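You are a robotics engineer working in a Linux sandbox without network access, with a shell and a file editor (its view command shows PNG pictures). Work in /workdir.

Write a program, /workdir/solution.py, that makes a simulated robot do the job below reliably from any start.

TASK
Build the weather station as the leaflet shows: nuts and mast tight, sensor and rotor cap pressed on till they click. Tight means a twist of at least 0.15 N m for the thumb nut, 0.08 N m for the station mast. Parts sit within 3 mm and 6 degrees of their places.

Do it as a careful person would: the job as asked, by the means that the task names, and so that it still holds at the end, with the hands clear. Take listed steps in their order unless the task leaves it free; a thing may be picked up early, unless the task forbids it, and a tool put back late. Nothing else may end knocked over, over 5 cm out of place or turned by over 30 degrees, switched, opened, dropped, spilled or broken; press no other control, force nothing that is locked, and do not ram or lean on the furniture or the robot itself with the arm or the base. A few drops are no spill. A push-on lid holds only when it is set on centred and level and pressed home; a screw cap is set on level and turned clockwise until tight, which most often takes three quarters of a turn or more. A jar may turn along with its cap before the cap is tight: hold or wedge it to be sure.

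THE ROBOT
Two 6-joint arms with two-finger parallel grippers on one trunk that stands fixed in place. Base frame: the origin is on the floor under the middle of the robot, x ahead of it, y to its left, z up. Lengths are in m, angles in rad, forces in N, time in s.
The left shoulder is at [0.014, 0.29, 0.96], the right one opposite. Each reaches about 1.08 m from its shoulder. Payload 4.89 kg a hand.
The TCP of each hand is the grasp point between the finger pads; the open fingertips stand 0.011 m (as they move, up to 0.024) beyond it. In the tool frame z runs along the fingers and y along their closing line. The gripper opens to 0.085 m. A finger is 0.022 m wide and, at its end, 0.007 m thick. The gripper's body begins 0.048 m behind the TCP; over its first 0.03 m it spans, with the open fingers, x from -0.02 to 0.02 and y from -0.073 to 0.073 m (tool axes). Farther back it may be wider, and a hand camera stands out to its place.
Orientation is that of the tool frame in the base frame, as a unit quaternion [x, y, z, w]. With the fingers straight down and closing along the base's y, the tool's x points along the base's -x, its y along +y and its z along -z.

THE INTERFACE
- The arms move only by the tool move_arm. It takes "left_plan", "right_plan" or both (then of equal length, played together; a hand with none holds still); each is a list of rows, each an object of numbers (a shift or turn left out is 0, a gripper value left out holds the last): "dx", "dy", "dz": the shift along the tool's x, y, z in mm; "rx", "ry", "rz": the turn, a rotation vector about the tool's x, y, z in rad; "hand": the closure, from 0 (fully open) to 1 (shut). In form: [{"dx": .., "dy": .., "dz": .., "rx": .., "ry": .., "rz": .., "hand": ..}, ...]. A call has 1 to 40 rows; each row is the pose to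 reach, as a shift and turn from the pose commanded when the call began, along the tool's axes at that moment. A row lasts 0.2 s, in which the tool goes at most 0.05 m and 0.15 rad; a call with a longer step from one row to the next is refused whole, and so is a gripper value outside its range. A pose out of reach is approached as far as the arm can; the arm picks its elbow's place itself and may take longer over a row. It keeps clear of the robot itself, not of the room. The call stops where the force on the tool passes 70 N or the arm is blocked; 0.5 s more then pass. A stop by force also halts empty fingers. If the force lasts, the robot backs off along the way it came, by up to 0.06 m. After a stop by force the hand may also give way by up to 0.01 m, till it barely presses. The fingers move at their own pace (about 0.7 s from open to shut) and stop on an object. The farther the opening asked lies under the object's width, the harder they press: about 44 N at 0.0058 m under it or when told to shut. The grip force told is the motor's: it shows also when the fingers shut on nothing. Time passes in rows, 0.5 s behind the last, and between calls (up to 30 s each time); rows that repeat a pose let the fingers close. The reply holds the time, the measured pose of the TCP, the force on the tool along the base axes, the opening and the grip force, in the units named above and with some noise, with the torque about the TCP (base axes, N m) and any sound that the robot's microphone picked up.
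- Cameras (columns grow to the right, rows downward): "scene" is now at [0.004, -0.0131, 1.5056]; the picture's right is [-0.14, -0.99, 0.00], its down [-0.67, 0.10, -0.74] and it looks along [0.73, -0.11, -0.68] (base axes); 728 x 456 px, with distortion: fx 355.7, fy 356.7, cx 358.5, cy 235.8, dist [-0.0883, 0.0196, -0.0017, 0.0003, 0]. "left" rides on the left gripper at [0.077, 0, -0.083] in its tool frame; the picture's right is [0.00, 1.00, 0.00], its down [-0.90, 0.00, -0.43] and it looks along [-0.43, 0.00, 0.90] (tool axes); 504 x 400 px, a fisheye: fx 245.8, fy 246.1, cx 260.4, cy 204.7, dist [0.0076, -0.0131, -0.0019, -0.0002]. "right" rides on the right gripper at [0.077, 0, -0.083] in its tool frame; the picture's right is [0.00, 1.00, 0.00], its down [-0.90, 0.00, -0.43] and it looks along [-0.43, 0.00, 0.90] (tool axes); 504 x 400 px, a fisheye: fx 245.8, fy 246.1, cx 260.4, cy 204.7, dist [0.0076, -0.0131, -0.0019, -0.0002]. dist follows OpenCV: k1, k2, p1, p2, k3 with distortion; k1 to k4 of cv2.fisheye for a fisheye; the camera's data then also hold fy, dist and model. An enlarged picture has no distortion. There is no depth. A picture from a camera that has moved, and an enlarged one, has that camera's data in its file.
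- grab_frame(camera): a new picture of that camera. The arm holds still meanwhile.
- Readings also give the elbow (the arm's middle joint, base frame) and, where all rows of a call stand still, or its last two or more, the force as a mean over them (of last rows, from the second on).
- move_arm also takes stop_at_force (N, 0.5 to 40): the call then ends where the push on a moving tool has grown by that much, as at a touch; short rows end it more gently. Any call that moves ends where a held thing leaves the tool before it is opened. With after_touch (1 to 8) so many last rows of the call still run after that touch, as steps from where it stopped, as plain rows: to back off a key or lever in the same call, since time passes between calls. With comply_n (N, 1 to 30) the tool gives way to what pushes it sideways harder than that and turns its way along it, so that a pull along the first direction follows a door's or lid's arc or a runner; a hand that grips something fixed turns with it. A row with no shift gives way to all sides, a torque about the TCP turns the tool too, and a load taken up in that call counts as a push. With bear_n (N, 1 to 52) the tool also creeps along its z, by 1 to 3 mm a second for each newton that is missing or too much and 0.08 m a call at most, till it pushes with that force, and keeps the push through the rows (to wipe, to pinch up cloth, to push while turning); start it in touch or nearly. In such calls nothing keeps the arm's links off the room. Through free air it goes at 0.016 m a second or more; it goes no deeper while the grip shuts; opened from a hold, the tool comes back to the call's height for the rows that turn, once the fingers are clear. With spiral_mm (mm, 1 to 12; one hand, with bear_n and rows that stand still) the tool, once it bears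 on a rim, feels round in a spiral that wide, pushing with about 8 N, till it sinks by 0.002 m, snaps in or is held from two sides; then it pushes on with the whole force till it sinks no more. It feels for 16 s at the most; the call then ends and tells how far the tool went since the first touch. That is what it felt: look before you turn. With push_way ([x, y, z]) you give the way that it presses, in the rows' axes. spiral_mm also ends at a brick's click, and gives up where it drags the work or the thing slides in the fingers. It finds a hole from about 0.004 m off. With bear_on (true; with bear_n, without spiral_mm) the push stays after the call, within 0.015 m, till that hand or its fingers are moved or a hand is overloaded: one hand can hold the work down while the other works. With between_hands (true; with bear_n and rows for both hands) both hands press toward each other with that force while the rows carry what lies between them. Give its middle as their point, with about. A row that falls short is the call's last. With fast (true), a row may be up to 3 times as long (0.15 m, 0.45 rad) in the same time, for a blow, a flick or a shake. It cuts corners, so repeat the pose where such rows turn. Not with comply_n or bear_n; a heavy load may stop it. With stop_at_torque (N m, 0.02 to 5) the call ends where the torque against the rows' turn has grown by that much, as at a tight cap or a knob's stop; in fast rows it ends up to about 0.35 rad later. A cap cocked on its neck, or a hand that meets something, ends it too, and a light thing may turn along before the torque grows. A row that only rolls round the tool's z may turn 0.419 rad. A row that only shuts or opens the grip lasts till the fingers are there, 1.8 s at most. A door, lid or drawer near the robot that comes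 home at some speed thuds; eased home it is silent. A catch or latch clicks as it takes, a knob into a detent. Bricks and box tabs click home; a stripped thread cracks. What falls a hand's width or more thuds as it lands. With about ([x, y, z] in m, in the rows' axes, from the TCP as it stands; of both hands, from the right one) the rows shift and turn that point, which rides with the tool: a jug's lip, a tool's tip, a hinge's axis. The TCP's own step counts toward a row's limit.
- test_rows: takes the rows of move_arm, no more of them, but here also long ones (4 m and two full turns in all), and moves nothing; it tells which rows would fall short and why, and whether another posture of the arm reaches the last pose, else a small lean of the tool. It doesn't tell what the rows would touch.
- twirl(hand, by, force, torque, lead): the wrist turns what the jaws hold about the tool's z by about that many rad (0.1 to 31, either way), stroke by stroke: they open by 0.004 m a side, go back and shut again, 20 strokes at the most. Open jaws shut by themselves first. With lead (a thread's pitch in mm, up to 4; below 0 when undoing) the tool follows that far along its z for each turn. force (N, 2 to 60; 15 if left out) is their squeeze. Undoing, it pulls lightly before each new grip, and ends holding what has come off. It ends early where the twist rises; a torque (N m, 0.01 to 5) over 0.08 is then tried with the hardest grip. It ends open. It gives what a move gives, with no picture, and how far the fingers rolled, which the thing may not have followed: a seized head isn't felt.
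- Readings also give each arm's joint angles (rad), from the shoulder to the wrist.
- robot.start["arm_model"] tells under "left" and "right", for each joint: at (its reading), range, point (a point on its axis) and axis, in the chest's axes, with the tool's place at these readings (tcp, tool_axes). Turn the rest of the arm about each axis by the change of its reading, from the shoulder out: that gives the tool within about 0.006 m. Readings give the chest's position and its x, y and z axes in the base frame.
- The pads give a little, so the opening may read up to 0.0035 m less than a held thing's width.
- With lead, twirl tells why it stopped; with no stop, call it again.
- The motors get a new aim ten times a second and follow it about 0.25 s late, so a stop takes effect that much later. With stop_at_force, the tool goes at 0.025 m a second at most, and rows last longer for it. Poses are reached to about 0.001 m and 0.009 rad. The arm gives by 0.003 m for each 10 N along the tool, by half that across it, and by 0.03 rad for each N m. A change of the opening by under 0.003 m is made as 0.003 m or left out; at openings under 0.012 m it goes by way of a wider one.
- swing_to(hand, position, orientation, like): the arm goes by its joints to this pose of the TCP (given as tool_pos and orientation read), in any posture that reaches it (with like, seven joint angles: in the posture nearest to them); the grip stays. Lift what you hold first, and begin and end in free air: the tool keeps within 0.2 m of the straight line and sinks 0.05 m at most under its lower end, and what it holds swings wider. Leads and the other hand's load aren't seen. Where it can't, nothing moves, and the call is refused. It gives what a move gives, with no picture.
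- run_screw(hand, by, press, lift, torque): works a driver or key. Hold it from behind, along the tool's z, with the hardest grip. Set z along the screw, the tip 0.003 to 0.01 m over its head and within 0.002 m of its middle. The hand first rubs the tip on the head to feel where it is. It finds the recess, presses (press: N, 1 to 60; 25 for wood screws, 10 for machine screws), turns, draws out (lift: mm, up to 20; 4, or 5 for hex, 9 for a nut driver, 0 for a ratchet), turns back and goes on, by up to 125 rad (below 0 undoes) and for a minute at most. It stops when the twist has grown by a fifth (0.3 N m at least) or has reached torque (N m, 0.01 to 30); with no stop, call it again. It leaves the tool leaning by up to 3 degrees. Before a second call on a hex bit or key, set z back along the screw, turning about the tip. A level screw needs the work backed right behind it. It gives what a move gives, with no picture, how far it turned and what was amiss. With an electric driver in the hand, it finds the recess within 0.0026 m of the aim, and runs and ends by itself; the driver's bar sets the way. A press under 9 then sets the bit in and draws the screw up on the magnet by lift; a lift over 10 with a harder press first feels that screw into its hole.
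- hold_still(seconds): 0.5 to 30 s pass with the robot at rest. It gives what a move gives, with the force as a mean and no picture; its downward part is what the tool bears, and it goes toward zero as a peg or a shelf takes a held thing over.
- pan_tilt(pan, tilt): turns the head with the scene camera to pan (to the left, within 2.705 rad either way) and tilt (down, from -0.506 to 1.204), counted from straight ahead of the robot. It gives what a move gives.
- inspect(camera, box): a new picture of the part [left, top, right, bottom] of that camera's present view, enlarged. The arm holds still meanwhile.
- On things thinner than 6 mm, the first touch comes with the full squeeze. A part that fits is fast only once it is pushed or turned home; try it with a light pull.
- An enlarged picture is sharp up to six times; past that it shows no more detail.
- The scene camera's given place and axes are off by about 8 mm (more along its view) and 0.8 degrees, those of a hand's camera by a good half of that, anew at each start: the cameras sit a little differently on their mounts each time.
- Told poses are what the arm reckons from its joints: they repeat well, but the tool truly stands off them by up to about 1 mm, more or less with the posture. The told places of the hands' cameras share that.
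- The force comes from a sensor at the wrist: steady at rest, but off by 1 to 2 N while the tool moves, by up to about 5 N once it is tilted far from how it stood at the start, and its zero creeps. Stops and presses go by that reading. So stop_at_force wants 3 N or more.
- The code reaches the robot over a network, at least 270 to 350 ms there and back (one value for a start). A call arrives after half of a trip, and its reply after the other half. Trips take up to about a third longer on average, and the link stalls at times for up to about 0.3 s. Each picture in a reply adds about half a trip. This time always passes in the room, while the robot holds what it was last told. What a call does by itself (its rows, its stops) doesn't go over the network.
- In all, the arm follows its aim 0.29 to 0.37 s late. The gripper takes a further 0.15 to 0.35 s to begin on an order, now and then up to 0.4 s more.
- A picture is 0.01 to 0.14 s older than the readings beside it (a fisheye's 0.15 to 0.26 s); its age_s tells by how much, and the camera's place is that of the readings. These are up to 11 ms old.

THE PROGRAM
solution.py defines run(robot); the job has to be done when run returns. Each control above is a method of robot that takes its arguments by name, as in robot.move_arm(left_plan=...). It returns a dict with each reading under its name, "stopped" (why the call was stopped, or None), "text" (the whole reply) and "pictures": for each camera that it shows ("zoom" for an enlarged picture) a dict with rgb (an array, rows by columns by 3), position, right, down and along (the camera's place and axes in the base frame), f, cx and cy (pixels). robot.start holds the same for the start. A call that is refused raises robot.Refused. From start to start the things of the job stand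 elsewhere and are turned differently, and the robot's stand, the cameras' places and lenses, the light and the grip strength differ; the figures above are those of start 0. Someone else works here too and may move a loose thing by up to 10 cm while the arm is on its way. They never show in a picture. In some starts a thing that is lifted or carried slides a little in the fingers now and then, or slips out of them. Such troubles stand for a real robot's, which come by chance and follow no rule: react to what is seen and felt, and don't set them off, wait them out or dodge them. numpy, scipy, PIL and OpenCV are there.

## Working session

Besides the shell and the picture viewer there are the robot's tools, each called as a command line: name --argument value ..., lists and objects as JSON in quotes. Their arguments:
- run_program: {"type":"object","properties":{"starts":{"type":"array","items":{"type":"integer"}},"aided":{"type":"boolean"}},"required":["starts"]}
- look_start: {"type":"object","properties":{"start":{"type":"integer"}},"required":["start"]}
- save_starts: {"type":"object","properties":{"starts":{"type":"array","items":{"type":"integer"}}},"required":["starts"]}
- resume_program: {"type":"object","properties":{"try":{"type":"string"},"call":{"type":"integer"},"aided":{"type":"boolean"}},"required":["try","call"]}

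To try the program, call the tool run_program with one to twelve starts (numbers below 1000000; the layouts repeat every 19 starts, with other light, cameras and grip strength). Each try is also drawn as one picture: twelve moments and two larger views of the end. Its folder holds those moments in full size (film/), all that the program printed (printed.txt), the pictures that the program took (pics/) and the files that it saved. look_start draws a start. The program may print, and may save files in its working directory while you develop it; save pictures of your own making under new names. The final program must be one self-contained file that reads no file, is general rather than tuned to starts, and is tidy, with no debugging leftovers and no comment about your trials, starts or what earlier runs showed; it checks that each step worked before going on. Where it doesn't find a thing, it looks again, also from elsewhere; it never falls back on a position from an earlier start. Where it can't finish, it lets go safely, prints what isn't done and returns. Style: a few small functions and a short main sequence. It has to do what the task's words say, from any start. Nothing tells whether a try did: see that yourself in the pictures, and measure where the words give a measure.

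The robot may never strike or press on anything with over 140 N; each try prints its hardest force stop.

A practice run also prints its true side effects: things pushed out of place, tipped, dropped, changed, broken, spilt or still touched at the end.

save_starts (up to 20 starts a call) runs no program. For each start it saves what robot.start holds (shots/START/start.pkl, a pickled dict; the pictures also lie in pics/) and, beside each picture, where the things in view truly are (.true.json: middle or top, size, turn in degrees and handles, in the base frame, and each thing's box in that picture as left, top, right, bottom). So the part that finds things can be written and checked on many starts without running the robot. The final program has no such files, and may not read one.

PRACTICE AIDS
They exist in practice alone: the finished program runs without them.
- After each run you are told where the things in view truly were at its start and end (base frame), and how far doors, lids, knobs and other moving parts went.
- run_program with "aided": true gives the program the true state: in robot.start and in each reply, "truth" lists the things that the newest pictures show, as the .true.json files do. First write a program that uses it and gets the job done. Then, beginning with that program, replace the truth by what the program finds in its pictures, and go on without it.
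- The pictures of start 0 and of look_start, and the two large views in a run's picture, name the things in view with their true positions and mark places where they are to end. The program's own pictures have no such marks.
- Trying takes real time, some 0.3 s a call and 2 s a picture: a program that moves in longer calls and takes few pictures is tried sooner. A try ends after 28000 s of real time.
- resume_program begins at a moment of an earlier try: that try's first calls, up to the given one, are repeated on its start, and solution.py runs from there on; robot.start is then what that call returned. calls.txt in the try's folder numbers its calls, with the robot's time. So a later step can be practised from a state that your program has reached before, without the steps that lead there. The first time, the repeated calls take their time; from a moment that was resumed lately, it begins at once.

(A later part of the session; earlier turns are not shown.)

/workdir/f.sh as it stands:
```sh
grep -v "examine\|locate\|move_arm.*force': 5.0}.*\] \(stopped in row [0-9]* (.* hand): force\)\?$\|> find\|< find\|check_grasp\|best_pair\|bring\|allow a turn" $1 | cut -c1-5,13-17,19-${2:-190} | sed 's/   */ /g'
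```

```bash
cd /workdir && cat src/a_geometry.py src/b_shapes.py src/c_vision.py
```

```text
"""Builds the weather station with two arms, guided by the hand cameras and by touch.

Lengths are in mm, angles in rad; a pose is a 4x4 matrix. Every thing is a model of convex
solids, which serves to find it in pictures and to keep the hands clear of it.
"""
import collections
import contextlib
import functools
import itertools

import cv2
import numpy as np
from numpy import pi
from numpy.linalg import inv, norm
from scipy.spatial import ConvexHull
from scipy.spatial.transform import Rotation

# ---------------------------------------------------------------- geometry

AHEAD, LEFT, UP = np.eye(3)
TABLE = 740.


def unit(v):
    return v / (norm(v, axis=-1, keepdims=True) + 1e-12)


def pose(shift=(0, 0, 0), turn=(0, 0, 0)):
    """A pose, or an array of poses, from shifts and rotation vectors."""
    shift, turn = np.broadcast_arrays(np.asarray(shift, float), np.asarray(turn, float))
    T = np.zeros(shift.shape[:-1] + (4, 4))
    R = Rotation.from_rotvec(turn.reshape(-1, 3).copy()).as_matrix()
    T[..., :3, :3], T[..., :3, 3], T[..., 3, 3] = R.reshape(shift.shape + (3,)), shift, 1
    return T


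def spin(angle):
    return pose(turn=np.multiply.outer(angle, UP))


def lifted(T, height):
    return pose(np.multiply.outer(height, UP)) @ T


def turn_of(T):
    return Rotation.from_matrix(T[..., :3, :3].copy()).as_rotvec()


def lean_of(T):
    """How far a tool is from pointing straight down."""
    return np.arccos(-T[..., 2, 2].clip(-1, 1))


def carried(T, points):
    return points @ np.swapaxes(T[..., :3, :3], -1, -2) + T[..., None, :3, 3]


def point(T, p):
    return T[..., :3, :3] @ np.asarray(p, float) + T[..., :3, 3]


def down(place=(0, 0, 0), yaw=0., tilt=0.):
    """The tool pointing down; a tilt about the closing line leans it to its camera's side."""
    return pose(place) @ spin(yaw) @ pose(turn=np.multiply.outer(pi - tilt, LEFT))


def between(A, B, shares):
    """Poses at these shares of the straight way from A to B."""
    D = inv(A) @ B
    return A @ pose(np.outer(shares, D[:3, 3]), np.outer(shares, turn_of(D)))


# ---------------------------------------------------------------- the things' models

def ring(r, z, x=0., y=0., n=24):
    a = (np.arange(n) + .5) * 2 * pi / n
    return np.c_[x + r * np.cos(a), y + r * np.sin(a), np.full(n, z)]


def lathe(*profile, **place):
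    return np.vstack([ring(r, z, **place) for r, z in profile])


def rod(r, bottom, top, x=0., y=0.):
    return lathe((r, bottom), (r, top), x=x, y=y, n=12)


def dome(r, height, z):
    return [(r * np.cos(a), z + height * np.sin(a)) for a in np.linspace(0, 1.4, 6)]


def box(xs, ys, zs):
    return np.array(list(itertools.product(xs, ys, zs)), float)


def slab(length, width, r, z):
    corners = ring(r, z, n=16)
    return corners + np.sign(corners) * [length / 2 - r, width / 2 - r, 0]


def bore(r, bottom, top, **place):
    """Both rims of a hole that goes through."""
    return [ring(r, top, n=16, **place), ring(r, bottom, n=16, **place)[::-1]]


COMPASS = unit(np.delete(box(*[(-1, 0, 1)] * 3), 13, 0))


class Shape:
    """Convex solids, each with its colour, and lines on their faces such as the rims of holes."""

    def __init__(self, solids, lines=(), step=1.5):
        self.colours, self.solids = zip(*solids)
        self.lines = lines
        self.corners = np.vstack(self.solids)
        self.middle = (self.corners.min(0) + self.corners.max(0)) / 2
        self.radius = norm(self.corners - self.middle, axis=1).max()
        self.planes, edges = [], []
        for V in self.solids:
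            hull = ConvexHull(V)
            N = hull.equations[:, :3]
            bevels = np.c_[COMPASS, -(V @ COMPASS.T).max(0)]
            self.planes.append(np.unique(np.vstack([hull.equations, bevels]).round(4), axis=0))
            edges += [(V[face[j - 1]], V[face[j - 2]], N[f], N[g])
                      for f, face in enumerate(hull.simplices)
                      for j, g in enumerate(hull.neighbors[f]) if g > f and N[f] @ N[g] < .9999]
        for L in lines:
            normal = unit(np.cross(L[1] - L[0], L[2] - L[1]))
            edges += [(a, b, normal, 0 * normal) for a, b in zip(L, np.roll(L, 1, 0))]
        A, B, N1, N2 = map(np.array, zip(*edges))
        length = norm(B - A, axis=1)
        count = np.ceil(length / step).astype(int)
        i = np.repeat(np.arange(len(count)), count)
        share = np.concatenate([(np.arange(n) + .5) / n for n in count])
        self.points = A[i] + (B - A)[i] * share[:, None]
        self.spans, self.faces = ((B - A) / count[:, None])[i], (N1[i], N2[i])
        self.sharp = (N1 * N2).sum(1)[i] < .8

    def entry(self, eye, points):
        """At what share of the way from the eye to each point a solid is met; inf for none."""
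        first = np.full(len(points), np.inf)
        for Q in self.planes:
            start = Q[:, :3] @ eye + Q[:, 3] + .05
            rate = (points - eye) @ Q[:, :3].T + 1e-9
            enter = np.where(rate < 0, -start / rate, 0).max(1)
            leave = np.where(rate > 0, -start / rate, np.inf).min(1)
            first = np.where(enter < leave, np.minimum(first, enter), first)
        return first

    def distance(self, points):
        return np.min([(points @ Q[:, :3].T + Q[:, 3]).max(1) for Q in self.planes], 0)

    def outline(self, eye):
        """Which of the edge points show from the eye."""
        one, two = (((eye - self.points) * N).sum(1) > 0 for N in self.faces)
        i = np.flatnonzero((one != two) | (one & self.sharp))
        return i[self.entry(eye, self.points[i]) > 1]


def tube(side, top, r, height, hole):
    profile = (r - .7, 0), (r, .7), (r, height - .7), (r - .7, height)
    return Shape([(side, lathe(*profile[:3])), (top, lathe(*profile[2:]))], bore(hole, 0, height))


def plate(colour, solids=(), lines=()):
    shell = np.vstack([slab(120.3, 54.4, 9, 0), slab(120.3, 54.4, 9, 8.3), slab(109, 43.1, 3, 14)])
    holes = [ring(3.2, 14, x, n=16) for x in (-ROD_X, ROD_X)]
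    return Shape([(colour, shell), *solids], [*holes, *lines], 2.5)


def board(length, width, peg_top, pegs, blocks=(), lines=()):
    solids = [box((-length / 2, length / 2), (-width / 2, width / 2), (0, 8)), *blocks,
              *[rod(2.4, 8, peg_top, x, y) for x, y in pegs]]
    return Shape([('wood', V) for V in solids], lines, 3)


def cup_shape():
    """The origin is on the peg under the block; x runs to the bowl, which opens toward y."""
    def bowl(P):
        return P[:, [1, 2, 0]] * [1, -1, 1] + [43, 1.7, 4]
    solids = [box((-2.8, 2.8), (-2.8, 2.8), (-13, 0)), box((-4, 11), (-5.5, 5.5), (0, 8)),
              box((11, 27.7), (-1.6, 1.6), (0, 8)), bowl(lathe(*dome(16, 16, 0)))]
    return Shape([('yellow', V) for V in solids], [bowl(ring(14.2, 0))])


def vane_shape():
    def level(P):
        return P[:, [2, 0, 1]] + [0, 0, 9]
    fin = np.array([(x, y, z) for y in (-1.1, 1.1) for x, z in
                    ((-32.6, 7), (-32.6, 11), (-61, 28), (-77.5, 28), (-77.5, 1.7), (-61, 1.7))])
    return Shape([('orange', fin), ('orange', level(rod(3.2, -36, 30))),
                  ('orange', lathe((9.9, 0), (9.9, 17.5))),
                  ('steel', level(lathe((5.4, 30), (1, 49.5), n=12)))], bore(3, 0, 17.5))


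ROD_X, SOCKET_X = 38, 13.5
THIRDS = spin(np.arange(3) * 2 * pi / 3)
SHAPES = dict(
    foot=Shape([('green', box((-80.3, 80.3), (-60.3, 60.3), (0, 12))), ('green', lathe((20, 12), (20, 46))),
                ('white', box((-54, 54), (-21.1, 21.1), (46.5, 49.3))), ('steel', rod(2.8, 50, 58.3)),
                *[('steel', rod(2.8, 50, 125, x)) for x in (-ROD_X, ROD_X)]], step=3),
    sensor=Shape([('red', lathe((7.1, 0), (8, .9), (8, 10.8), (6.6, 12))),
                  ('red', lathe((6.6, 12), (8, 12.8), (8, 21), (6.5, 22.6))),
                  ('wood', lathe((6.5, 22.6), (6.5, 32.8), (5.1, 34)))], [ring(3.2, 0)[::-1]]),
    spacer=tube('dim', 'grey', 7.5, 16, 3.35),
    louvre=plate('white', lines=[ring(11.7, 14)]),
    roof=plate('blue', solids=[('steel', rod(3.1, 14, 26))]),
    nut=Shape([('yellow', rod(7, 0, 4)), ('yellow', lathe((13, 4), (13, 13.2), (12.2, 14)))],
              bore(3.4, 0, 14)),
    mast=Shape([('steel', lathe((10, 0), (10, 50.5))), ('sky', lathe((10, 50.5), (9, 51.5))),
                ('steel', rod(2.8, 51.5, 120)), ('sky', rod(2.5, 120, 121))], step=2),
    vane=vane_shape(),
    collar=tube('yellow', 'yellow', 9, 18, 3.25),
    hub=Shape([('grey', lathe((25, 0), (25, 15.7), n=48))],
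              [*bore(3.2, 0, 15.7), *carried(THIRDS, ring(4.3, 15.7, SOCKET_X, n=4))]),
    cup=cup_shape(),
    cap=Shape([('grey', lathe((12.8, 0), *dome(12.8, 9, 9)))], [ring(3.2, 0)[::-1]]),
    peg_board=board(160, 136, 16, itertools.product((-54, 0, 54), (-48, 0, 48))),
    rotor_board=board(170, 260, 22, [(60, 35), (3, -108), (-11, -45), (-59, -106)],
                      [box((-26.5, 8), (-2, 124.5), (8, 23.5))],
                      [ring(4.3, 23.5, -3, y, n=4) for y in (10, 60, 110)]),
    leaflet=Shape([('white', np.array([(x, y, z) for y in (-210, 210)
                                       for x, z in ((-85, 0), (85, 0), (69, 300))]))], step=8),
    finger=Shape([('grey', np.vstack([box((-11.5, 11.5), (-.3, 8), (.5,)),
                                      box((-11.5, 11.5), (-.3, 14), (-12, -40))])),
                  ('grey', np.vstack([box((-20, 20), (1, 20), (-34,)),
                                      box((-20, 20), (-4, 45), (-65, -100))]))], step=20),
    palm=Shape([('grey', box((-20, 20), (-45, 45), (-48, -100)))], step=50),
    wrist=Shape([('grey', rod(39, -200, -85)), ('grey', box((-58, 105), (-22, 22), (-80, -120))),
                 ('grey', rod(60, -300, -195))], step=50),
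)

# The ways in which a thing can lie, and how many turns about its axis leave it the same.
UPRIGHT, FLIPPED, LYING = np.eye(4), pose(turn=(pi, 0, 0)), pose(turn=(0, pi / 2, 0))
ROLLED = pose(turn=(pi / 2, 0, 0))
RESTS = dict(
    sensor=[UPRIGHT, LYING, FLIPPED], spacer=[UPRIGHT, LYING], louvre=[UPRIGHT, FLIPPED],
    roof=[UPRIGHT, FLIPPED], nut=[UPRIGHT, LYING, FLIPPED], mast=[UPRIGHT, LYING],
    vane=[UPRIGHT, ROLLED, inv(ROLLED)], collar=[UPRIGHT, LYING], hub=[UPRIGHT, LYING, FLIPPED],
    cup=[pose(turn=(0, -.17, 0)) @ ROLLED, pose(turn=(0, .08, 0)) @ inv(ROLLED)],
    cap=[UPRIGHT, LYING, FLIPPED], foot=[UPRIGHT], peg_board=[UPRIGHT], rotor_board=[UPRIGHT],
    leaflet=[UPRIGHT])
ROUND = 24
TURNS = dict(sensor=ROUND, spacer=ROUND, nut=ROUND, mast=ROUND, collar=ROUND, cap=ROUND, hub=3,
             louvre=2, roof=2, foot=2, peg_board=2, leaflet=1, rotor_board=1, vane=1, cup=1)
BOARDS, PLATES = ('rotor_board', 'peg_board'), ('louvre', 'roof')
FIXTURES = 'leaflet', *BOARDS


# ---------------------------------------------------------------- seeing

# Logarithms of red/green, blue/green and green, each against the table top's colour.
COLOURS = dict(
    table=[(.03, .04, -.1), (-.01, .1, -.26)], wood=[(-.03, -.15, .48), (-.05, -.21, -.03)],
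    grass=[(-.27, -.5, -.23)], green=[(-.42, .08, .03), (-.31, .02, -.35)], blue=[(-.47, .38, .34)],
    white=[(-.21, .17, .81), (-.14, .06, .87)], red=[(.58, .01, -.29)],
    grey=[(-.22, .24, -.15), (-.2, .23, -.64), (-.14, .18, -1.22)],
    yellow=[(.03, -.55, .24), (.15, -1, -.4)], orange=[(.38, -.32, .19), (.6, -.78, -.41)])
MOUNT_SPREAD = np.array([3, 3, 8, .008, .008, .008])


class Thing:
    """A thing at a pose. Its credit tells how sure it is that the thing is there."""

    def __init__(self, kind, T):
        self.kind, self.shape, self.T, self.credit = kind, SHAPES[kind], T, np.inf

    @property
    def middle(self):
        return point(self.T, self.shape.middle)

    @property
    def corners(self):
        return carried(self.T, self.shape.corners)

    def distance(self, points):
        return self.shape.distance(carried(inv(self.T), points))

    def entry(self, eye, points):
        back = inv(self.T)
        return self.shape.entry(point(back, eye), carried(back, points))


class Camera:
    """What is learnt of a hand's camera: how it truly sits, and how it renders the table."""

    def __init__(self):
        self.error, self.table = np.eye(4), None


class View:
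    """A picture. Near things are those that the hands had before the camera when it was taken."""

    def __init__(self, picture, camera, near=()):
        self.camera, self.near, self.told = camera, list(near), np.eye(4)
        self.told[:3] = np.array([picture[k] for k in ('right', 'down', 'along', 'position')]).T
        self.told[:3, 3] *= 1000
        self.f, self.centre = picture['f'], np.array([picture['cx'], picture['cy']])
        self.rgb = cv2.GaussianBlur(picture['rgb'].astype(np.float32), (0, 0), 1)
        self.size, self.soft = np.array(self.rgb.shape[1::-1]), np.sqrt(self.rgb + 8)
        if camera.table is None:
            camera.table = np.median(self.rgb[100:-100, 100:-100], (0, 1))

    @property
    def C(self):
        return self.told @ self.camera.error

    @property
    def eye(self):
        return self.C[:3, 3]

    def project(self, points):
        C = self.C
        local = (points - C[:3, 3]) @ C[:3, :3]
        return self.centre + self.f * local[..., :2] / np.maximum(local[..., 2:], 5)

    def ray(self, pixel):
        return unit(self.C[:3, :3] @ np.r_[(pixel - self.centre) / self.f, 1])

    def scale(self, place):
        """Pixels to the mm there."""
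        return self.f / norm(place - self.eye)

    def holds(self, pixels, border=4):
        return ((pixels >= border) & (pixels < self.size - border)).all(-1)

    def colours(self):
        """For each colour a picture: 1 where it surely is, -1 where it surely is not."""
        log = np.log((self.rgb + 4) / (self.camera.table + 4)).transpose(2, 0, 1)
        a, b, light = log[0] - log[1], log[2] - log[1], log[1]
        far = np.sqrt([np.min([(a - A) ** 2 + (b - B) ** 2 + .06 * (light - L) ** 2
                               for A, B, L in samples], 0) for samples in COLOURS.values()])
        best, second = np.partition(far, 1, axis=0)[:2]
        lead = np.clip((np.where(far == best, second, best) - far) / .07, -1, 1)
        found = dict(zip(COLOURS, lead))
        found['sky'] = np.max([found[c] for c in ('white', 'grey', 'blue')], 0)
        found['steel'], found['dim'] = np.maximum(found['white'], -.1), np.maximum(found['grey'], -.3)
        return found

    def edge_field(self):
        """The picture's edges as vectors, each turned by twice its normal's angle."""
        slope = cv2.Sobel(self.soft, -1, 1, 0) + 1j * cv2.Sobel(self.soft, -1, 0, 1)
        square = (slope ** 2).sum(2) / 16
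        return np.dstack([square.real, square.imag]) / (abs(square) + .1)[..., None]

    def paint(self, things, corner=(0, 0), size=None):
        """A picture of the things: their solids' numbers, counted from 1."""
        labels = np.zeros((self.size if size is None else size)[::-1], np.uint8)
        solids = [carried(thing.T, V) for thing in things for V in thing.shape.solids]
        for k in np.argsort([V[:, 2].max() for V in solids]):
            hull = cv2.convexHull(np.int32((self.project(solids[k]) - corner) * 8))
            cv2.fillConvexPoly(labels, hull, int(k) + 1, shift=3)
        return labels

    def edges(self, thing, others):
        """The thing's edge points that show, with the piece of edge that each stands for."""
        eye = self.eye
        i = thing.shape.outline(point(inv(thing.T), eye))
        i = i[self.holds(self.project(carried(thing.T, thing.shape.points[i])))]
        way = unit(thing.middle - eye)
        for other in [o for o in self.near + others if o is not thing]:
            if norm(np.cross(other.middle - eye, way)) < other.shape.radius + thing.shape.radius:
                i = i[other.entry(eye, carried(thing.T, thing.shape.points[i])) > .995]
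        return thing.shape.points[i], thing.shape.spans[i]


def traced(view, T, points, spans):
    """Edge points in the picture: their pixels, the edge's direction there and its length."""
    pixels = view.project(carried(T, points))
    along = view.project(carried(T, points + spans)) - pixels
    return pixels, unit(along), norm(along, axis=-1)


def nearest_edges(view, pixels, along, reach):
    """Across each model edge: how far off the picture's edge lies, and how clear it is."""
    across = along[:, ::-1] * [1, -1]
    steps = np.arange(-reach - 2, reach + 3.)
    profile = 0
    for side in (-1.2, 0, 1.2):
        at = np.float32((pixels + side * along)[:, None] + across[:, None] * steps[:, None])
        profile += cv2.remap(view.soft, at, None, cv2.INTER_LINEAR, borderMode=cv2.BORDER_REPLICATE)
    slope = norm(profile[:, 2:] - profile[:, :-2], axis=2) / 3
    before, mid, after = slope[:, :-2], slope[:, 1:-1], slope[:, 2:]
    merit = np.sqrt(np.minimum(mid, 1)) * np.exp(-(steps[2:-2] / reach) ** 2)
    merit *= (mid >= before) & (mid >= after) & (mid > .12)
    best = np.arange(len(mid)), merit.argmax(1)
    a, b, c = before[best], mid[best], after[best]
    offset = steps[2:-2][best[1]] + np.clip(.5 * (a - c) / (a - 2 * b + c - 1e-9), -.5, .5)
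    return offset, np.clip(b / .5, 0, 1) * (merit[best] > 0)


def edge_terms(view, thing, guide, edges, reach):
    """For least squares: each edge point's miss, its weight, its place, and how a shift moves it.

    The picture's edges are sought near those of the guide.
    """
    pixels, along, length = traced(view, guide.T, *edges)
    miss, clear = nearest_edges(view, pixels, along, reach)
    weight = clear * length / (1 + (miss * 3 / reach) ** 2) * 60 / (length.sum() + 100)
    C, X, across = view.C, carried(thing.T, edges[0]), along[:, ::-1] * [1, -1]
    miss += ((pixels - view.project(X)) * across).sum(1)
    pull = np.c_[across * view.f, -(across * (pixels - view.centre)).sum(1)] @ C[:3, :3].T
    return miss, weight, X, pull / ((X - C[:3, 3]) @ C[:3, 2])[:, None]


def twist_rows(frame, X, pull):
    return np.c_[pull @ frame[:3, :3], np.cross(X - frame[:3, 3], pull) @ frame[:3, :3]]


def twisted(frame, twist):
    return frame @ pose(twist[..., :3], twist[..., 3:]) @ inv(frame)


def agreement(thing, views, others):
    """The share of the thing's edges that the pictures bear out, and those edges' length."""
    found, total = 0, 1e-6
    for view in views:
        pixels, along, length = traced(view, thing.T, *view.edges(thing, others))
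        if len(pixels):
            miss, clear = nearest_edges(view, pixels, along, 3)
            scale = view.scale(thing.middle)
            found += length @ (clear * np.exp(-(miss / (1 + .15 * scale)) ** 2)) / scale
            total += length.sum() / scale
    return found / total, total / len(views)


def fit(thing, views, others, spread, frame=None, reaches=(5, 4, 3, 3), start=np.zeros(6),
        guides=None, camera=None):
    """Moves the thing onto the pictures' edges by a twist in the frame, and gives that twist.

    The spread tells how large a twist is to be expected. With a camera, its place on the hand is
    corrected too.
    """
    frame = pose(thing.middle) if frame is None else frame
    spread = np.r_[spread, MOUNT_SPREAD * (1 if camera else 1e-6)]
    T, twist = thing.T, np.r_[start, np.zeros(6)]
    thing.T = twisted(frame, twist[:6]) @ T
    for k, reach in enumerate(reaches):
        leads = guides if guides and k == 0 else [thing] * len(views)
        if k in (0, 1, 4):
            shown = [view.edges(lead, others) for view, lead in zip(views, leads)]
        H, g = np.diag(spread ** -2), -twist / spread ** 2
        for view, lead, edges in zip(views, leads, shown):
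            if len(edges[0]):
                miss, weight, X, pull = edge_terms(view, thing, lead, edges, reach)
                J = np.c_[twist_rows(frame, X, pull), -twist_rows(view.C, X, pull)]
                H, g = H + J.T @ (weight[:, None] * J), g + J.T @ (weight * miss)
        step = np.linalg.solve(H, g)
        twist = twist + step
        thing.T = twisted(frame, twist[:6]) @ T
        if camera:
            camera.error = camera.error @ pose(step[6:9], step[9:])
    return twist[:6]


def sweep(thing, views, others, spread, frame):
    """The twist, of many tried, that lays the thing's edges best on the pictures'."""
    chance, best = np.random.default_rng(0), np.zeros((1, 6))
    shown = [view.edges(thing, others) for view in views]
    shown = [[part[::len(part) // 120 + 1] for part in edges] for edges in shown]
    for width in (1, .5, .25, .12):
        twists = chance.choice(best, 300) + width * spread * chance.normal(size=(300, 6))
        T, score = twisted(frame, twists) @ thing.T, -.003 * norm(twists / spread, axis=1) ** 2
        for view, edges in zip(views, shown):
            if len(edges[0]):
                blur = 1 + .4 * width * spread[:3].max() * view.scale(thing.middle)
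                pixels, along, length = traced(view, T, *edges)
                field = cv2.remap(cv2.GaussianBlur(view.edge_field, (0, 0), blur),
                                  np.float32(pixels), None, cv2.INTER_LINEAR) @ (1, 1j)
                match = -(field * (along @ (1, -1j)) ** 2).real * blur ** .5
                score += (match * length).sum(1) / length.sum(1) / len(views)
        best = twists[np.argsort(-score)[:12]]
    return best[0]


def settle(thing, views, others, *spreads, frame=None):
    """Fits the thing from where it is thought to be and from the best of a sweep.

    A later, wider spread wins only where it fits clearly better. Gives the share of the thing's
    edges that the pictures bear out.
    """
    frame = pose(thing.middle) if frame is None else frame
    before, results = thing.T, []
    for rank, spread in enumerate(map(np.array, spreads)):
        thing.T = before
        for start in (np.zeros(6), sweep(thing, views, others, spread, frame)):
            thing.T = before
            twist = fit(thing, views, others, spread, frame, start=start)
            share = agreement(thing, views, others)[0]
            results.append((share - .06 * rank - .003 * norm(twist / spread) ** 2, share, thing.T))
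    _, share, thing.T = max(results, key=lambda result: result[0])
    return share
```

```bash
cd /workdir && cat src/d_find.py
```

```text
# ---------------------------------------------------------------- finding things

# For each colour: the kinds that show it, with the least patch, in square mm, that each gives.
SIGNS = dict(
    green=dict(foot=6000), blue=dict(roof=2500), white=dict(louvre=2500), orange=dict(vane=150),
    red=dict(sensor=90), yellow=dict(cup=550, nut=200, collar=100),
    grey=dict(hub=600, cap=220, spacer=70, mast=40), sky=dict(mast=40))
SIGN = {kind: colour for colour, kinds in SIGNS.items() for kind in kinds}
KIT = dict(foot=1, sensor=1, spacer=6, louvre=2, roof=1, nut=2, mast=1, vane=1, collar=1, hub=1,
           cup=3, cap=1)


def resting(kind, rest, yaw, place):
    """A thing that lies in that way, with its middle over the place on which it stands."""
    thing = Thing(kind, spin(yaw) @ rest)
    thing.T = pose(place - np.r_[thing.middle[:2], thing.corners[:, 2].min()]) @ thing.T
    return thing


def yaws(kind, rest):
    """The turns on the table that give the thing another outline."""
    if abs(rest[2, 2]) < .9:
        return np.arange(0, 2 * pi, pi / 12)
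    return [0.] if TURNS[kind] > 2 else np.arange(0, 2 * pi / TURNS[kind], pi / 18)


def alike(kind, T):
    """The poses that cannot be told from this one."""
    return T @ spin(np.arange(TURNS[kind]) * 2 * pi / TURNS[kind])


def wobble(kind):
    """How much the lean of a thing on a flat top may differ from that of its model."""
    return .04 if kind in ('cup', 'vane') else .001


def ground(view, pixel, things, kinds=()):
    """Where the sight through a pixel meets the table, or what a thing of those kinds may lie on."""
    ray, flat = view.ray(pixel), (*FIXTURES, 'foot', *[p for p in PLATES if p not in kinds])
    end = view.eye + ray * (TABLE - view.eye[2]) / min(ray[2], -.05)
    share = min([1] + [t.entry(view.eye, end[None])[0] for t in things if t.kind in flat])
    return view.eye + share * (end - view.eye)


def slide_to(thing, view, pixel):
    ray, middle = view.ray(pixel), thing.middle
    thing.T = pose(view.eye + ray * (middle[2] - view.eye[2]) / ray[2] - middle) @ thing.T


def colour_match(thing, view, colours, reach):
    """Slides the thing to where it covers the most of its colours. Gives that area, and its own."""
    pixels = view.project(thing.corners)
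    low = np.int32(np.clip(pixels.min(0) - 1, -reach, view.size))
    size = np.int32(np.clip(pixels.max(0) + 2, 0, view.size + reach)) - low
    if size.min() < 2:
        return 0, 1
    labels, score = view.paint([thing], low, size), 0
    crop = np.float32([[1, 0, reach - low[0]], [0, 1, reach - low[1]]])
    for colour in set(thing.shape.colours):
        mask = np.float32([0] + [c == colour for c in thing.shape.colours])[labels]
        patch = cv2.warpAffine(colours[colour], crop, (size + 2 * reach).tolist(), flags=0)
        score += cv2.matchTemplate(patch, mask, cv2.TM_CCORR)
    shift = np.array(cv2.minMaxLoc(score)[3]) - reach
    slide_to(thing, view, view.project(thing.middle) + shift)
    area = view.scale(thing.middle) ** 2
    return score.max() / area, max(np.count_nonzero(labels), 1) / area


def explain(view, colours, things):
    """Takes what the things account for out of the colour pictures, and gives those."""
    owners = np.repeat(range(len(things)), [len(thing.shape.solids) for thing in things])
    owners = np.r_[-1, owners][view.paint(things)]
    for k in set(np.unique(owners)) - {-1}:
        thing, shown = things[k], np.uint8(owners == k)
        holes = np.zeros_like(shown)
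        for line in thing.shape.lines:
            cv2.fillConvexPoly(holes, np.int32(view.project(carried(thing.T, line))), 1)
        margin = np.ones([2 * int(2 * view.scale(thing.middle) + 1.5) + 1] * 2)
        covered, holes = (cv2.dilate(mask, margin) > 0 for mask in (shown, holes & shown))
        own = {'wood'} if thing.kind in BOARDS else (
            {*thing.shape.colours, 'steel', 'sky', 'dim'} if thing.kind in KIT else colours)
        for colour, picture in colours.items():
            mask = covered if colour in own else holes
            picture[mask] = np.minimum(picture[mask], 0) * (thing.kind in FIXTURES)
    return colours


def unexplained(view, things):
    return explain(view, view.colours(), things + view.near)


def blobs(view, picture):
    """The patches of a colour, largest first: middle pixel, size, pixel count, wholly in view."""
    _, _, stats, middles = cv2.connectedComponentsWithStats(np.uint8(picture > .15))
    return [(middles[k], stats[k, 2:4].max(), stats[k, 4],
             view.holds(np.array([stats[k, :2], stats[k, :2] + stats[k, 2:4]]), 1).all())
            for k in 1 + np.argsort(-stats[1:, 4]) if stats[k, 4] > 25]


def guesses(kinds, view, colours, pixel, base, reach, count=4):
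    """The likeliest ways for things of those kinds to lie at a pixel, judged by colour."""
    ranked = []
    for kind, rests in kinds.items():
        for rest in rests:
            tried = []
            for yaw in yaws(kind, rest):
                thing = resting(kind, rest, yaw, base)
                slide_to(thing, view, pixel)
                tried.append((*colour_match(thing, view, colours, reach), thing))
            tried.sort(key=lambda guess: -guess[0])
            other_way = [g for g in tried if (g[2].T[:3, :3] * tried[0][2].T[:3, :3]).sum() < 1]
            ranked += tried[:1] + other_way[:1]
    ranked.sort(key=lambda guess: -guess[0])
    return [g for g in ranked[:count] if g[0] > .75 * ranked[0][0] > 0]


def overlap(one, other):
    """Whether a new find stands where a part is known to be."""
    if other.kind in BOARDS or (
            norm(one.middle - other.middle) > one.shape.radius + other.shape.radius):
        return False
    cores = carried(one.T, np.array([V.mean(0) for V in one.shape.solids]))
    return other.distance(np.vstack([one.corners, cores])).min() < -4 or (
        other.distance(cores).min() < 1)


def identify(kinds, views, colours, pixel, reach, others, raised=False):
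    """What lies at a pixel of the first view, if anything."""
    view, ranked = views[0], []
    base = ground(view, pixel, others, kinds)
    for score, own, thing in guesses(kinds, view, colours, pixel, base, reach, 2 + 3 * len(views)):
        colour_match(thing, view, colours, 8)
        lean = wobble(thing.kind)
        if raised or thing.kind == 'mast':
            settle(thing, views, others, (4, 4, 6, *[.08 if raised else .005] * 3))
        fit(thing, views, others, (3, 3, .5, lean, lean, .2), reaches=(6, 4, 3, 3))
        share, length = agreement(thing, views, others)
        thing.credit = share + .5 * score / own
        upright = thing.T[2, 2] > .9
        if thing.credit > .6 and not any(o.credit > thing.credit and overlap(thing, o) for o in others):
            ranked.append(((share - .2) * length + 4 * np.sqrt(score) + 12 * upright, thing))
    return max(ranked, key=lambda pair: pair[0], default=(0, None))[1]


def guide(thing, view, colours, others, reach=25.):
    """The thing as this one picture alone would place it."""
    copy = Thing(thing.kind, thing.T)
    colour_match(copy, view, colours, int(reach * view.scale(copy.middle)))
    fit(copy, [view], others, (5, 5, 8, .02, .02, .05), reaches=(8, 6, 4, 3))
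    return copy


class Scene:
    """The table top and the things on it; the station is the foot and what has been put on it."""

    def __init__(self):
        self.plan = View(dict(rgb=np.zeros((260, 560, 3)), right=(0, -1, 0), down=(-1, 0, 0), f=1e4,
                              along=(0, 0, -1), position=(.9, -.15, 30.74), cx=280, cy=130), Camera())
        self.fixtures, self.station, self.loose = [], [], []
        self.depths, self.site, self.last_seen = None, None, {}
        self.upset, self.lost = {'sensor', 'spacer', 'collar', 'cup'}, set()

    def things(self, but=None):
        return [t for t in self.fixtures + self.station + self.loose if t is not but]

    def admit(self, thing, group):
        self.loose[:] = [other for other in self.loose if not overlap(thing, other)]
        group.append(thing)

    def lose(self, thing):
        """Notes that a part has got away: it may lie in any way, and even on the station."""
        self.upset.add(thing.kind)
        self.lost.add(thing.kind)
        self.last_seen[thing.kind] = thing.middle

    def on_station(self, place):
        return bool(self.station) and all(abs(point(inv(self.station[0].T), place)[:2]) < (83, 63))

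    def floor(self):
        """The height above which a hand meets nothing that may have been overlooked."""
        return TABLE + (30 if any(thing.kind == 'mast' for thing in self.things()) else 125)

    def chart(self, views):
        """Finds the table top, the leaflet and the boards in pictures of all of it."""
        colours = self.flattened(views)
        top = cv2.morphologyEx(np.uint8(colours['grass'] < 0), cv2.MORPH_OPEN, np.ones((25, 25)))
        top = cv2.morphologyEx(top, cv2.MORPH_CLOSE, np.ones((15, 15)))
        self.depths = 3 * cv2.distanceTransform(np.pad(top[1:-1, 1:-1], 1), cv2.DIST_L2, 3)
        self.fixtures, self.loose = [], []
        for kind in FIXTURES:
            self.fixtures.append(self.fixture(kind, colours, views))
            colours['wood'][self.plan.paint(self.fixtures[-1:]) > 0] = -1

    def flattened(self, views):
        """Colour pictures of the table as from far above, 3 mm to the pixel."""
        rows, columns = np.indices((260, 560))
        places = np.dstack([1290 - 3. * rows, 690 - 3. * columns, np.full(rows.shape, TABLE + 4)])
        colours = {c: np.full(rows.shape, unseen, np.float32)
                   for c, unseen in dict(wood=-.5, white=0, grass=1).items()}
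        nearest = np.inf
        for view in views:
            pixels, seen = np.float32(view.project(places)), view.colours()
            seen.update(wood=seen['wood'] + .5, white=seen['white'].clip(0) - seen['table'].clip(0))
            distance = np.where(view.holds(pixels), norm(places - view.eye, axis=2), np.inf)
            better, nearest = distance < nearest, np.minimum(distance, nearest)
            for c in colours:
                colours[c][better] = cv2.remap(seen[c], pixels, None, cv2.INTER_LINEAR)[better]
        return colours

    def fixture(self, kind, colours, views):
        """The leaflet, which faces the robot, or one of the boards that the parts came on."""
        rough = guesses({kind: [UPRIGHT]}, self.plan, colours, self.plan.centre, TABLE * UP, 230)[0][2].T
        options = [Thing(kind, T) for T in rough @ spin(np.array([0, pi]))
                   if kind != 'leaflet' or T[0, 0] >= 0]
        if kind == 'leaflet':
            options = [Thing(kind, options[0].T @ spin(yaw)) for yaw in (-.3, -.15, 0, .15, .3)]
        for thing in options:
            fit(thing, views, self.fixtures, (9, 9, .1, 1e-4, 1e-4, .1), reaches=(16, 12, 8, 6, 4, 3))
        return max(options, key=lambda thing: agreement(thing, views, self.fixtures)[0])

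    def inland(self, places):
        """How far places lie inside the table's edge."""
        pixels = np.int32(self.plan.project(places).clip(0, self.plan.size - 1))
        return self.depths[pixels[..., 1], pixels[..., 0]]

    def sought(self, colour):
        """The kinds that a patch of that colour may be, with the ways in which they may lie."""
        known = {thing.kind for thing in self.things()} & {'foot', 'mast'}
        return {kind: RESTS[kind] if kind in self.upset else [UPRIGHT]
                for kind in SIGNS[colour] if kind not in known}

    def forget(self, view, things):
        """Drops those of the things that should show in the picture and don't."""
        colours = view.colours()
        for thing in [t for t in things if view.holds(view.project(t.corners)).all()]:
            copy, others = Thing(thing.kind, thing.T), self.things(but=thing)
            if len(view.edges(copy, others)[0]) > .6 * len(view.edges(copy, [])[0]) > 0:
                score, own = colour_match(copy, view, colours, int(4 * view.scale(copy.middle)))
                if score < .15 * own and agreement(thing, [view], others)[0] < .3:
                    self.loose.remove(thing)

    def discover(self, view, signs=SIGNS):
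        """Adds the things that show in the picture and are not yet known."""
        colours = unexplained(view, self.things())
        for colour in signs:
            tried = []
            while self.sought(colour) and (
                    new := [b for b in blobs(view, colours[colour]) if b[1:3] not in tried]):
                pixel, size, count, whole = new[0]
                tried.append((size, count))
                base = ground(view, pixel, self.things())
                scale = view.scale(base)
                kinds = {kind: rests for kind, rests in self.sought(colour).items()
                         if count > SIGNS[colour][kind] * scale ** 2
                         and size < 7 * SHAPES[kind].radius * scale
                         and (kind in self.lost or not self.on_station(base))}
                if whole and self.inland(base) > 0 and (thing := identify(
                        kinds, [view], colours, pixel, int(size * .4) + 6, self.things())):
                    if view.holds(view.project(thing.middle), 20):
                        self.admit(thing, self.loose)
                    explain(view, colours, [thing])

    def locate(self, thing, views):
        """Tells from two close views, the first from above, what the thing is and how it lies."""
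        self.loose.remove(thing)
        others, top, finds = self.things(), views[0], []
        for raised in (False, True):
            if find := identify(self.sought(SIGN[thing.kind]), views, unexplained(top, others),
                                top.project(thing.middle), int(10 * top.scale(thing.middle)), others,
                                raised):
                lean = wobble(find.kind)
                find.credit = .5 + settle(find, views, others, (2, 2, 3, lean, lean, .03),
                                          (3, 3, 4, .12, .12, .08))
                finds.append(find)
                if find.credit > .95:
                    break
        if not finds:
            return None if self.on_station(thing.middle) else self.discover(top)
        thing = max(finds, key=lambda find: find.credit)
        thing.T = lifted(thing.T, max(TABLE - thing.corners[:, 2].min(), 0))
        if thing.kind == 'hub':
            find_sockets(thing, views, others)
        if TURNS[thing.kind] == ROUND:
            thing.T = thing.T @ spin(np.arctan2(thing.T[2, 1], thing.T[2, 0]))
        self.admit(thing, self.loose)
        return thing

    def move_station(self, host, before):
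        """What was put on after the host goes along with it."""
        for rider in self.station[self.station.index(host) + 1:]:
            rider.T = host.T @ inv(before) @ rider.T

    def sight(self, host, view):
        """Finds anew where a part of the station is. Gives how well the picture bears that out."""
        before = host.T
        share = settle(host, [view], self.station, (1.2, 1.2, .7, .001, .001, .01))
        host.T = lifted(host.T, before[2, 3] - host.T[2, 3])
        self.move_station(host, before)
        return share

    def follow_rotor(self, hub, view):
        """Finds how the hub has turned on its spindle, with the cups that it bears."""
        before, cups = hub.T, [thing for thing in self.station if thing.kind == 'cup']
        find_sockets(hub, [view], [thing for thing in self.station if thing not in cups])
        places = [inv(before) @ cup.T for cup in cups]
        hub.T = max(hub.T @ THIRDS, key=lambda T: sum(
            agreement(Thing('cup', T @ place), [view], [])[0] for place in places))
        self.move_station(hub, before)

    def refind_station(self, view):
        """Follows the station if it has been shifted."""
        foot = self.station[0]
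        if agreement(foot, [view], self.station)[0] < .35:
            before, reach = foot.T, int(110 * view.scale(foot.middle))
            if found := identify({'foot': [UPRIGHT]}, [view], view.colours(),
                                 view.project(foot.middle), reach, self.fixtures):
                foot.T = max(alike('foot', found.T), key=lambda T: T[:3, 0] @ before[:3, 0])
                self.move_station(foot, before)


def find_sockets(hub, views, others):
    """Turns the hub about its axis to where its sockets show."""
    results = []
    for T in hub.T @ spin(np.linspace(-1, 1, 17)):
        hub.T = T
        fit(hub, views, others, (.5, .5, .3, .001, .001, .1), T, reaches=(6, 4, 3))
        results.append((agreement(hub, views, others)[0], hub.T))
    hub.T = max(results, key=lambda result: result[0])[1]
```

```bash
cd /workdir && cat runs/021_start99/printed.txt; ./f.sh runs/021_start99/log.txt 170 | grep -v "discover\|forget" | sed -n 8,75p
```

```text
Trying again: the louvre is no longer there.
Trying again: the spacer is not on its seat.
Trying again: the spacer is not on its seat.
Trying again: the fingers met something beside the spacer.
Trying again: the fingers met something beside the spacer.
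Trying again: the foot is not where it was.
Trying again: the louvre does not go on.
Trying again: the louvre does not go on.
Trying again: the louvre does not go on.
Trying again: the louvre does not go on.
Trying again: the louvre does not go on.
Trying again: the louvre sits badly in the fingers.
Trying again: the louvre sits badly in the fingers.
Not finished: the louvre sits badly in the fingers. Not yet put on: louvre, spacer, spacer, louvre, spacer, spacer, roof, nut, nut, mast, vane, collar, hub, cup, cup, cup, cap.
calls 658 t 2175 cpu 83
 78 12.7 settle foot(958.9,-160.2,-1.1 up1.00 c1.16) (v76 v78) moved [-0.0, -0.0, -0.5] turn [0.0, 0.0, 0.2] share 0.72
 78 12.9 = plan_site foot(958.9,-160.2,0.1 up1.00 c1.22) -> ([730.0,-75.0,0.0 lean3.14] (louvre(750.6,-17.1,0.0 up1.00 c0.90)))
 82 13.7 settle louvre(746.8,-15.7,0.2 up1.00 c0.67) (v80 v82) moved [0.4, -0.2, 0.3] turn [0.0, 0.0, 6.6] share 0.72
 82 13.7 > relay louvre(746.8,-15.7,0.2 up1.00 c1.22) (v80 v82) (right)
 82 15.1 = plan_relay louvre(746.8,-15.7,0.2 up1.00 c1.22) (left:160 right:160) (right) () -> (right:160 right:124 372)
 82 15.1 > take right:160 372 louvre(746.8,-15.7,0.2 up1.00 c1.22) (v80 v82)
 84 15.2 ! take Mishap('the louvre is no longer there')
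 84 15.2 ! relay Mishap('the louvre is no longer there')
 84 15.2! stand_foot Mishap('the louvre is no longer there')
 84 15.2> stand_foot 
 88 16.3 settle foot(958.9,-160.2,-1.2 up1.00 c1.14) (v86 v88) moved [0.0, 0.0, -0.5] turn [0.0, 0.0, 0.2] share 0.70
 88 16.4 = plan_site foot(958.9,-160.2,0.1 up1.00 c1.20) -> ([730.0,-75.0,0.0 lean3.14] ())
 88 16.7 > take right:168 253 foot(958.9,-160.2,0.1 up1.00 c1.20) (v86 v88)
 90 17.0 settle foot(959.0,-160.3,-0.7 up1.00 c1.20) (v86 v88 v90) moved [0.1, -0.2, -0.8] turn [0.0, 0.0, -0.0] share 0.68
 92 17.0 = touch right [958.5,-160.8,53.0 lean0.13] -> 0.84
 94 17.0 > set_down right [730.0,-75.0,1.0 lean3.14]
 96 17.2 settle foot(729.5,-72.9,31.1 up1.00) (v96) moved [-0.5, 1.0, -0.1] turn [0.3, 0.1, -0.0] share 0.72
 98 17.2 = touch right [730.6,-76.1,49.5 lean0.13] -> 17.23
 104 18.5 settle foot(729.2,-77.1,11.8 up1.00 c0.70) (v102 v104) moved [-0.2, 1.3, 11.0] turn [-2.8, -0.3, -4.1] share 0.78
 104 18.5 = plan_site foot(729.2,-77.1,11.8 up1.00 c1.28) -> ([729.2,-77.1,11.8 lean3.11] ())
 104 18.5> mount sensor#1
 104 18.5 > look_over sensor#1
 106 18.7 settle foot(729.5,-76.3,11.4 up1.00 c1.28) (v106) moved [0.3, 0.8, -0.4] turn [-0.0, 0.0, -0.0] share 0.90
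 106 18.7 < look_over -> False
 111 19.5 settle sensor(861.8,326.1,8.0 up0.00 c1.08) (v109 v111) moved [0.0, 0.0, 0.2] turn [0.0, 0.0, 2.0] share 0.70
 111 20.5 > relay sensor(861.8,326.1,8.0 up0.00 c1.20) (v109 v111) (left) (left:94 right:93)
 111 23.0 = plan_relay sensor(861.8,326.1,8.0 up0.00 c1.20) (left:126 right:0) (left) (left:94 right:93) -> (left:126 left:124 30)
 111 23.0 > take left:126 30 sensor(861.8,326.1,8.0 up0.00 c1.20) (v109 v111)
 113 23.3 settle sensor(861.8,326.1,7.8 up-0.00 c1.20) (v109 v111 v113) moved [-0.0, -0.1, -0.3] turn [-0.0, 0.0, -0.2] share 0.69
 115 23.3 = touch left [878.7,327.9,27.0 lean0.00] -> 0.64
 117 23.3 > set_down left [875.0,328.0,8.9 lean1.57]
 119 23.6 settle sensor(874.4,327.8,38.6 up-0.00) (v119) moved [-0.7, 0.1, -0.6] turn [-0.2, 0.0, 0.3] share 0.79
 121 23.6 = touch left [875.0,344.5,23.0 lean0.00] -> 4.31
 127 24.3 settle sensor(877.1,328.0,7.1 up-0.00 c1.19) (v125 v127) moved [-0.0, 0.1, -0.2] turn [-0.0, 0.0, -0.0] share 0.75
 127 25.1 > take left:170 154 sensor(877.1,328.0,7.9 up-0.00 c1.25) (v125 v127)
 129 25.4 settle sensor(877.3,327.3,8.4 up-0.00 c1.25) (v125 v127 v129) moved [-0.1, -0.7, 0.5] turn [-0.0, -0.0, 1.2] share 0.60
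 131 25.4 = touch left [876.8,358.3,24.6 lean1.05] -> 0.49
 136 25.8 settle sensor(730.2,-76.3,82.5 up1.00) (v136) moved [0.6, -1.0, 0.8] turn [-0.2, -0.7, -0.3] share 0.67
 136 25.8 settle foot(732.1,-77.7,11.9 up1.00 c1.28) (v136) moved [2.6, -1.4, 0.1] turn [-0.0, -0.1, 0.8] share 0.67
 136 25.8 > lower left sensor#1 [715.3,-73.9,91.9 lean0.53]
 138 25.9 = touch left [715.3,-74.2,90.2 lean0.53] -> 3.23
 138 25.9 < lower -> True
 141 26.0 settle sensor(732.1,-75.8,62.7 up1.00) (v141) moved [0.1, 0.4, -0.4] turn [-0.0, -0.0, -0.0] share 0.78
 141 26.0 = is_seated sensor#1 (v141) 0.25 -> True
 141 26.0> press_home sensor(732.1,-75.8,63.1 up1.00)
 143 26.0 = touch left [732.0,-74.9,116.5 lean0.00] -> 4.74
 144 26.0 [move_arm left {'bear_n': 15}] z=120.8 w=0.0 F=[-0.2, 0.4, 14.2] 
 145 26.1 [move_arm left {'bear_n': 30}] z=119.8 w=0.0 F=[-2.2, 0.4, 29.0] heard: snap
 146 26.1> mount spacer#2
 146 26.1 > look_over spacer#2
 148 26.2 settle foot(732.1,-77.4,11.1 up1.00 c1.28) (v148) moved [-0.0, 0.3, -0.7] turn [0.0, -0.1, -0.4] share 0.91
 148 26.2 < look_over -> False
 153 27.0 settle spacer(821.3,-149.1,1.1 up1.00 c1.03) (v151 v153) moved [0.5, -0.2, 1.1] turn [0.0, 0.0, 0.2] share 0.70
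 153 28.8 > take right:49 36 spacer(821.3,-149.1,1.1 up1.00 c1.20) (v151 v153)
 155 29.0 settle spacer(821.3,-149.3,1.5 up1.00 c1.20) (v151 v153 v155) moved [-0.0, -0.2, 0.4] turn [0.0, 0.0, 0.0] share 0.73
 157 29.0 = touch right [821.3,-149.3,28.3 lean0.00] -> 0.71
 161 29.4 settle spacer(734.7,-37.8,146.4 up1.00) (v161) moved [0.9, -0.1, -1.3] turn [-0.4, 0.3, 0.0] share 0.81
 161 29.4 settle foot(730.3,-76.2,11.1 up1.00 c1.28) (v161) moved [-1.8, 1.1, -0.7] turn [0.1, 0.1, -0.7] share 0.81
 161 29.4 > lower right spacer#2 [732.5,-36.2,96.6 lean0.03]
 163 29.5 = touch right [732.3,-36.9,96.6 lean0.04] -> 67.18
 164 29.5 [move_arm right {'bear_n': 9, 'spiral_mm': 3.5}] z=88.1 w=14.8 F=[0.4, 1.5, 7.0] the right tool went since the first touch: [0.0, -0.0005, -0.0012
 165 29.5 = touch right [732.2,-36.5,96.6 lean0.03] -> 4.82
 165 29.5 < lower -> True
 168 29.6 settle spacer(731.8,-38.9,60.4 up1.00) (v168) moved [-1.1, -2.0, -0.3] turn [-0.0, 0.0, -0.0] share 0.75
 168 29.6 = is_seated spacer#2 (v168) 0.25 -> True
 168 29.6> mount spacer#3
 168 29.6 > look_over spacer#3
 170 29.7 settle foot(727.3,-77.6,11.6 up1.00 c1.28) (v170) moved [-2.9, -1.4, -0.2] turn [0.0, 0.0, -4.5] share 0.40
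```

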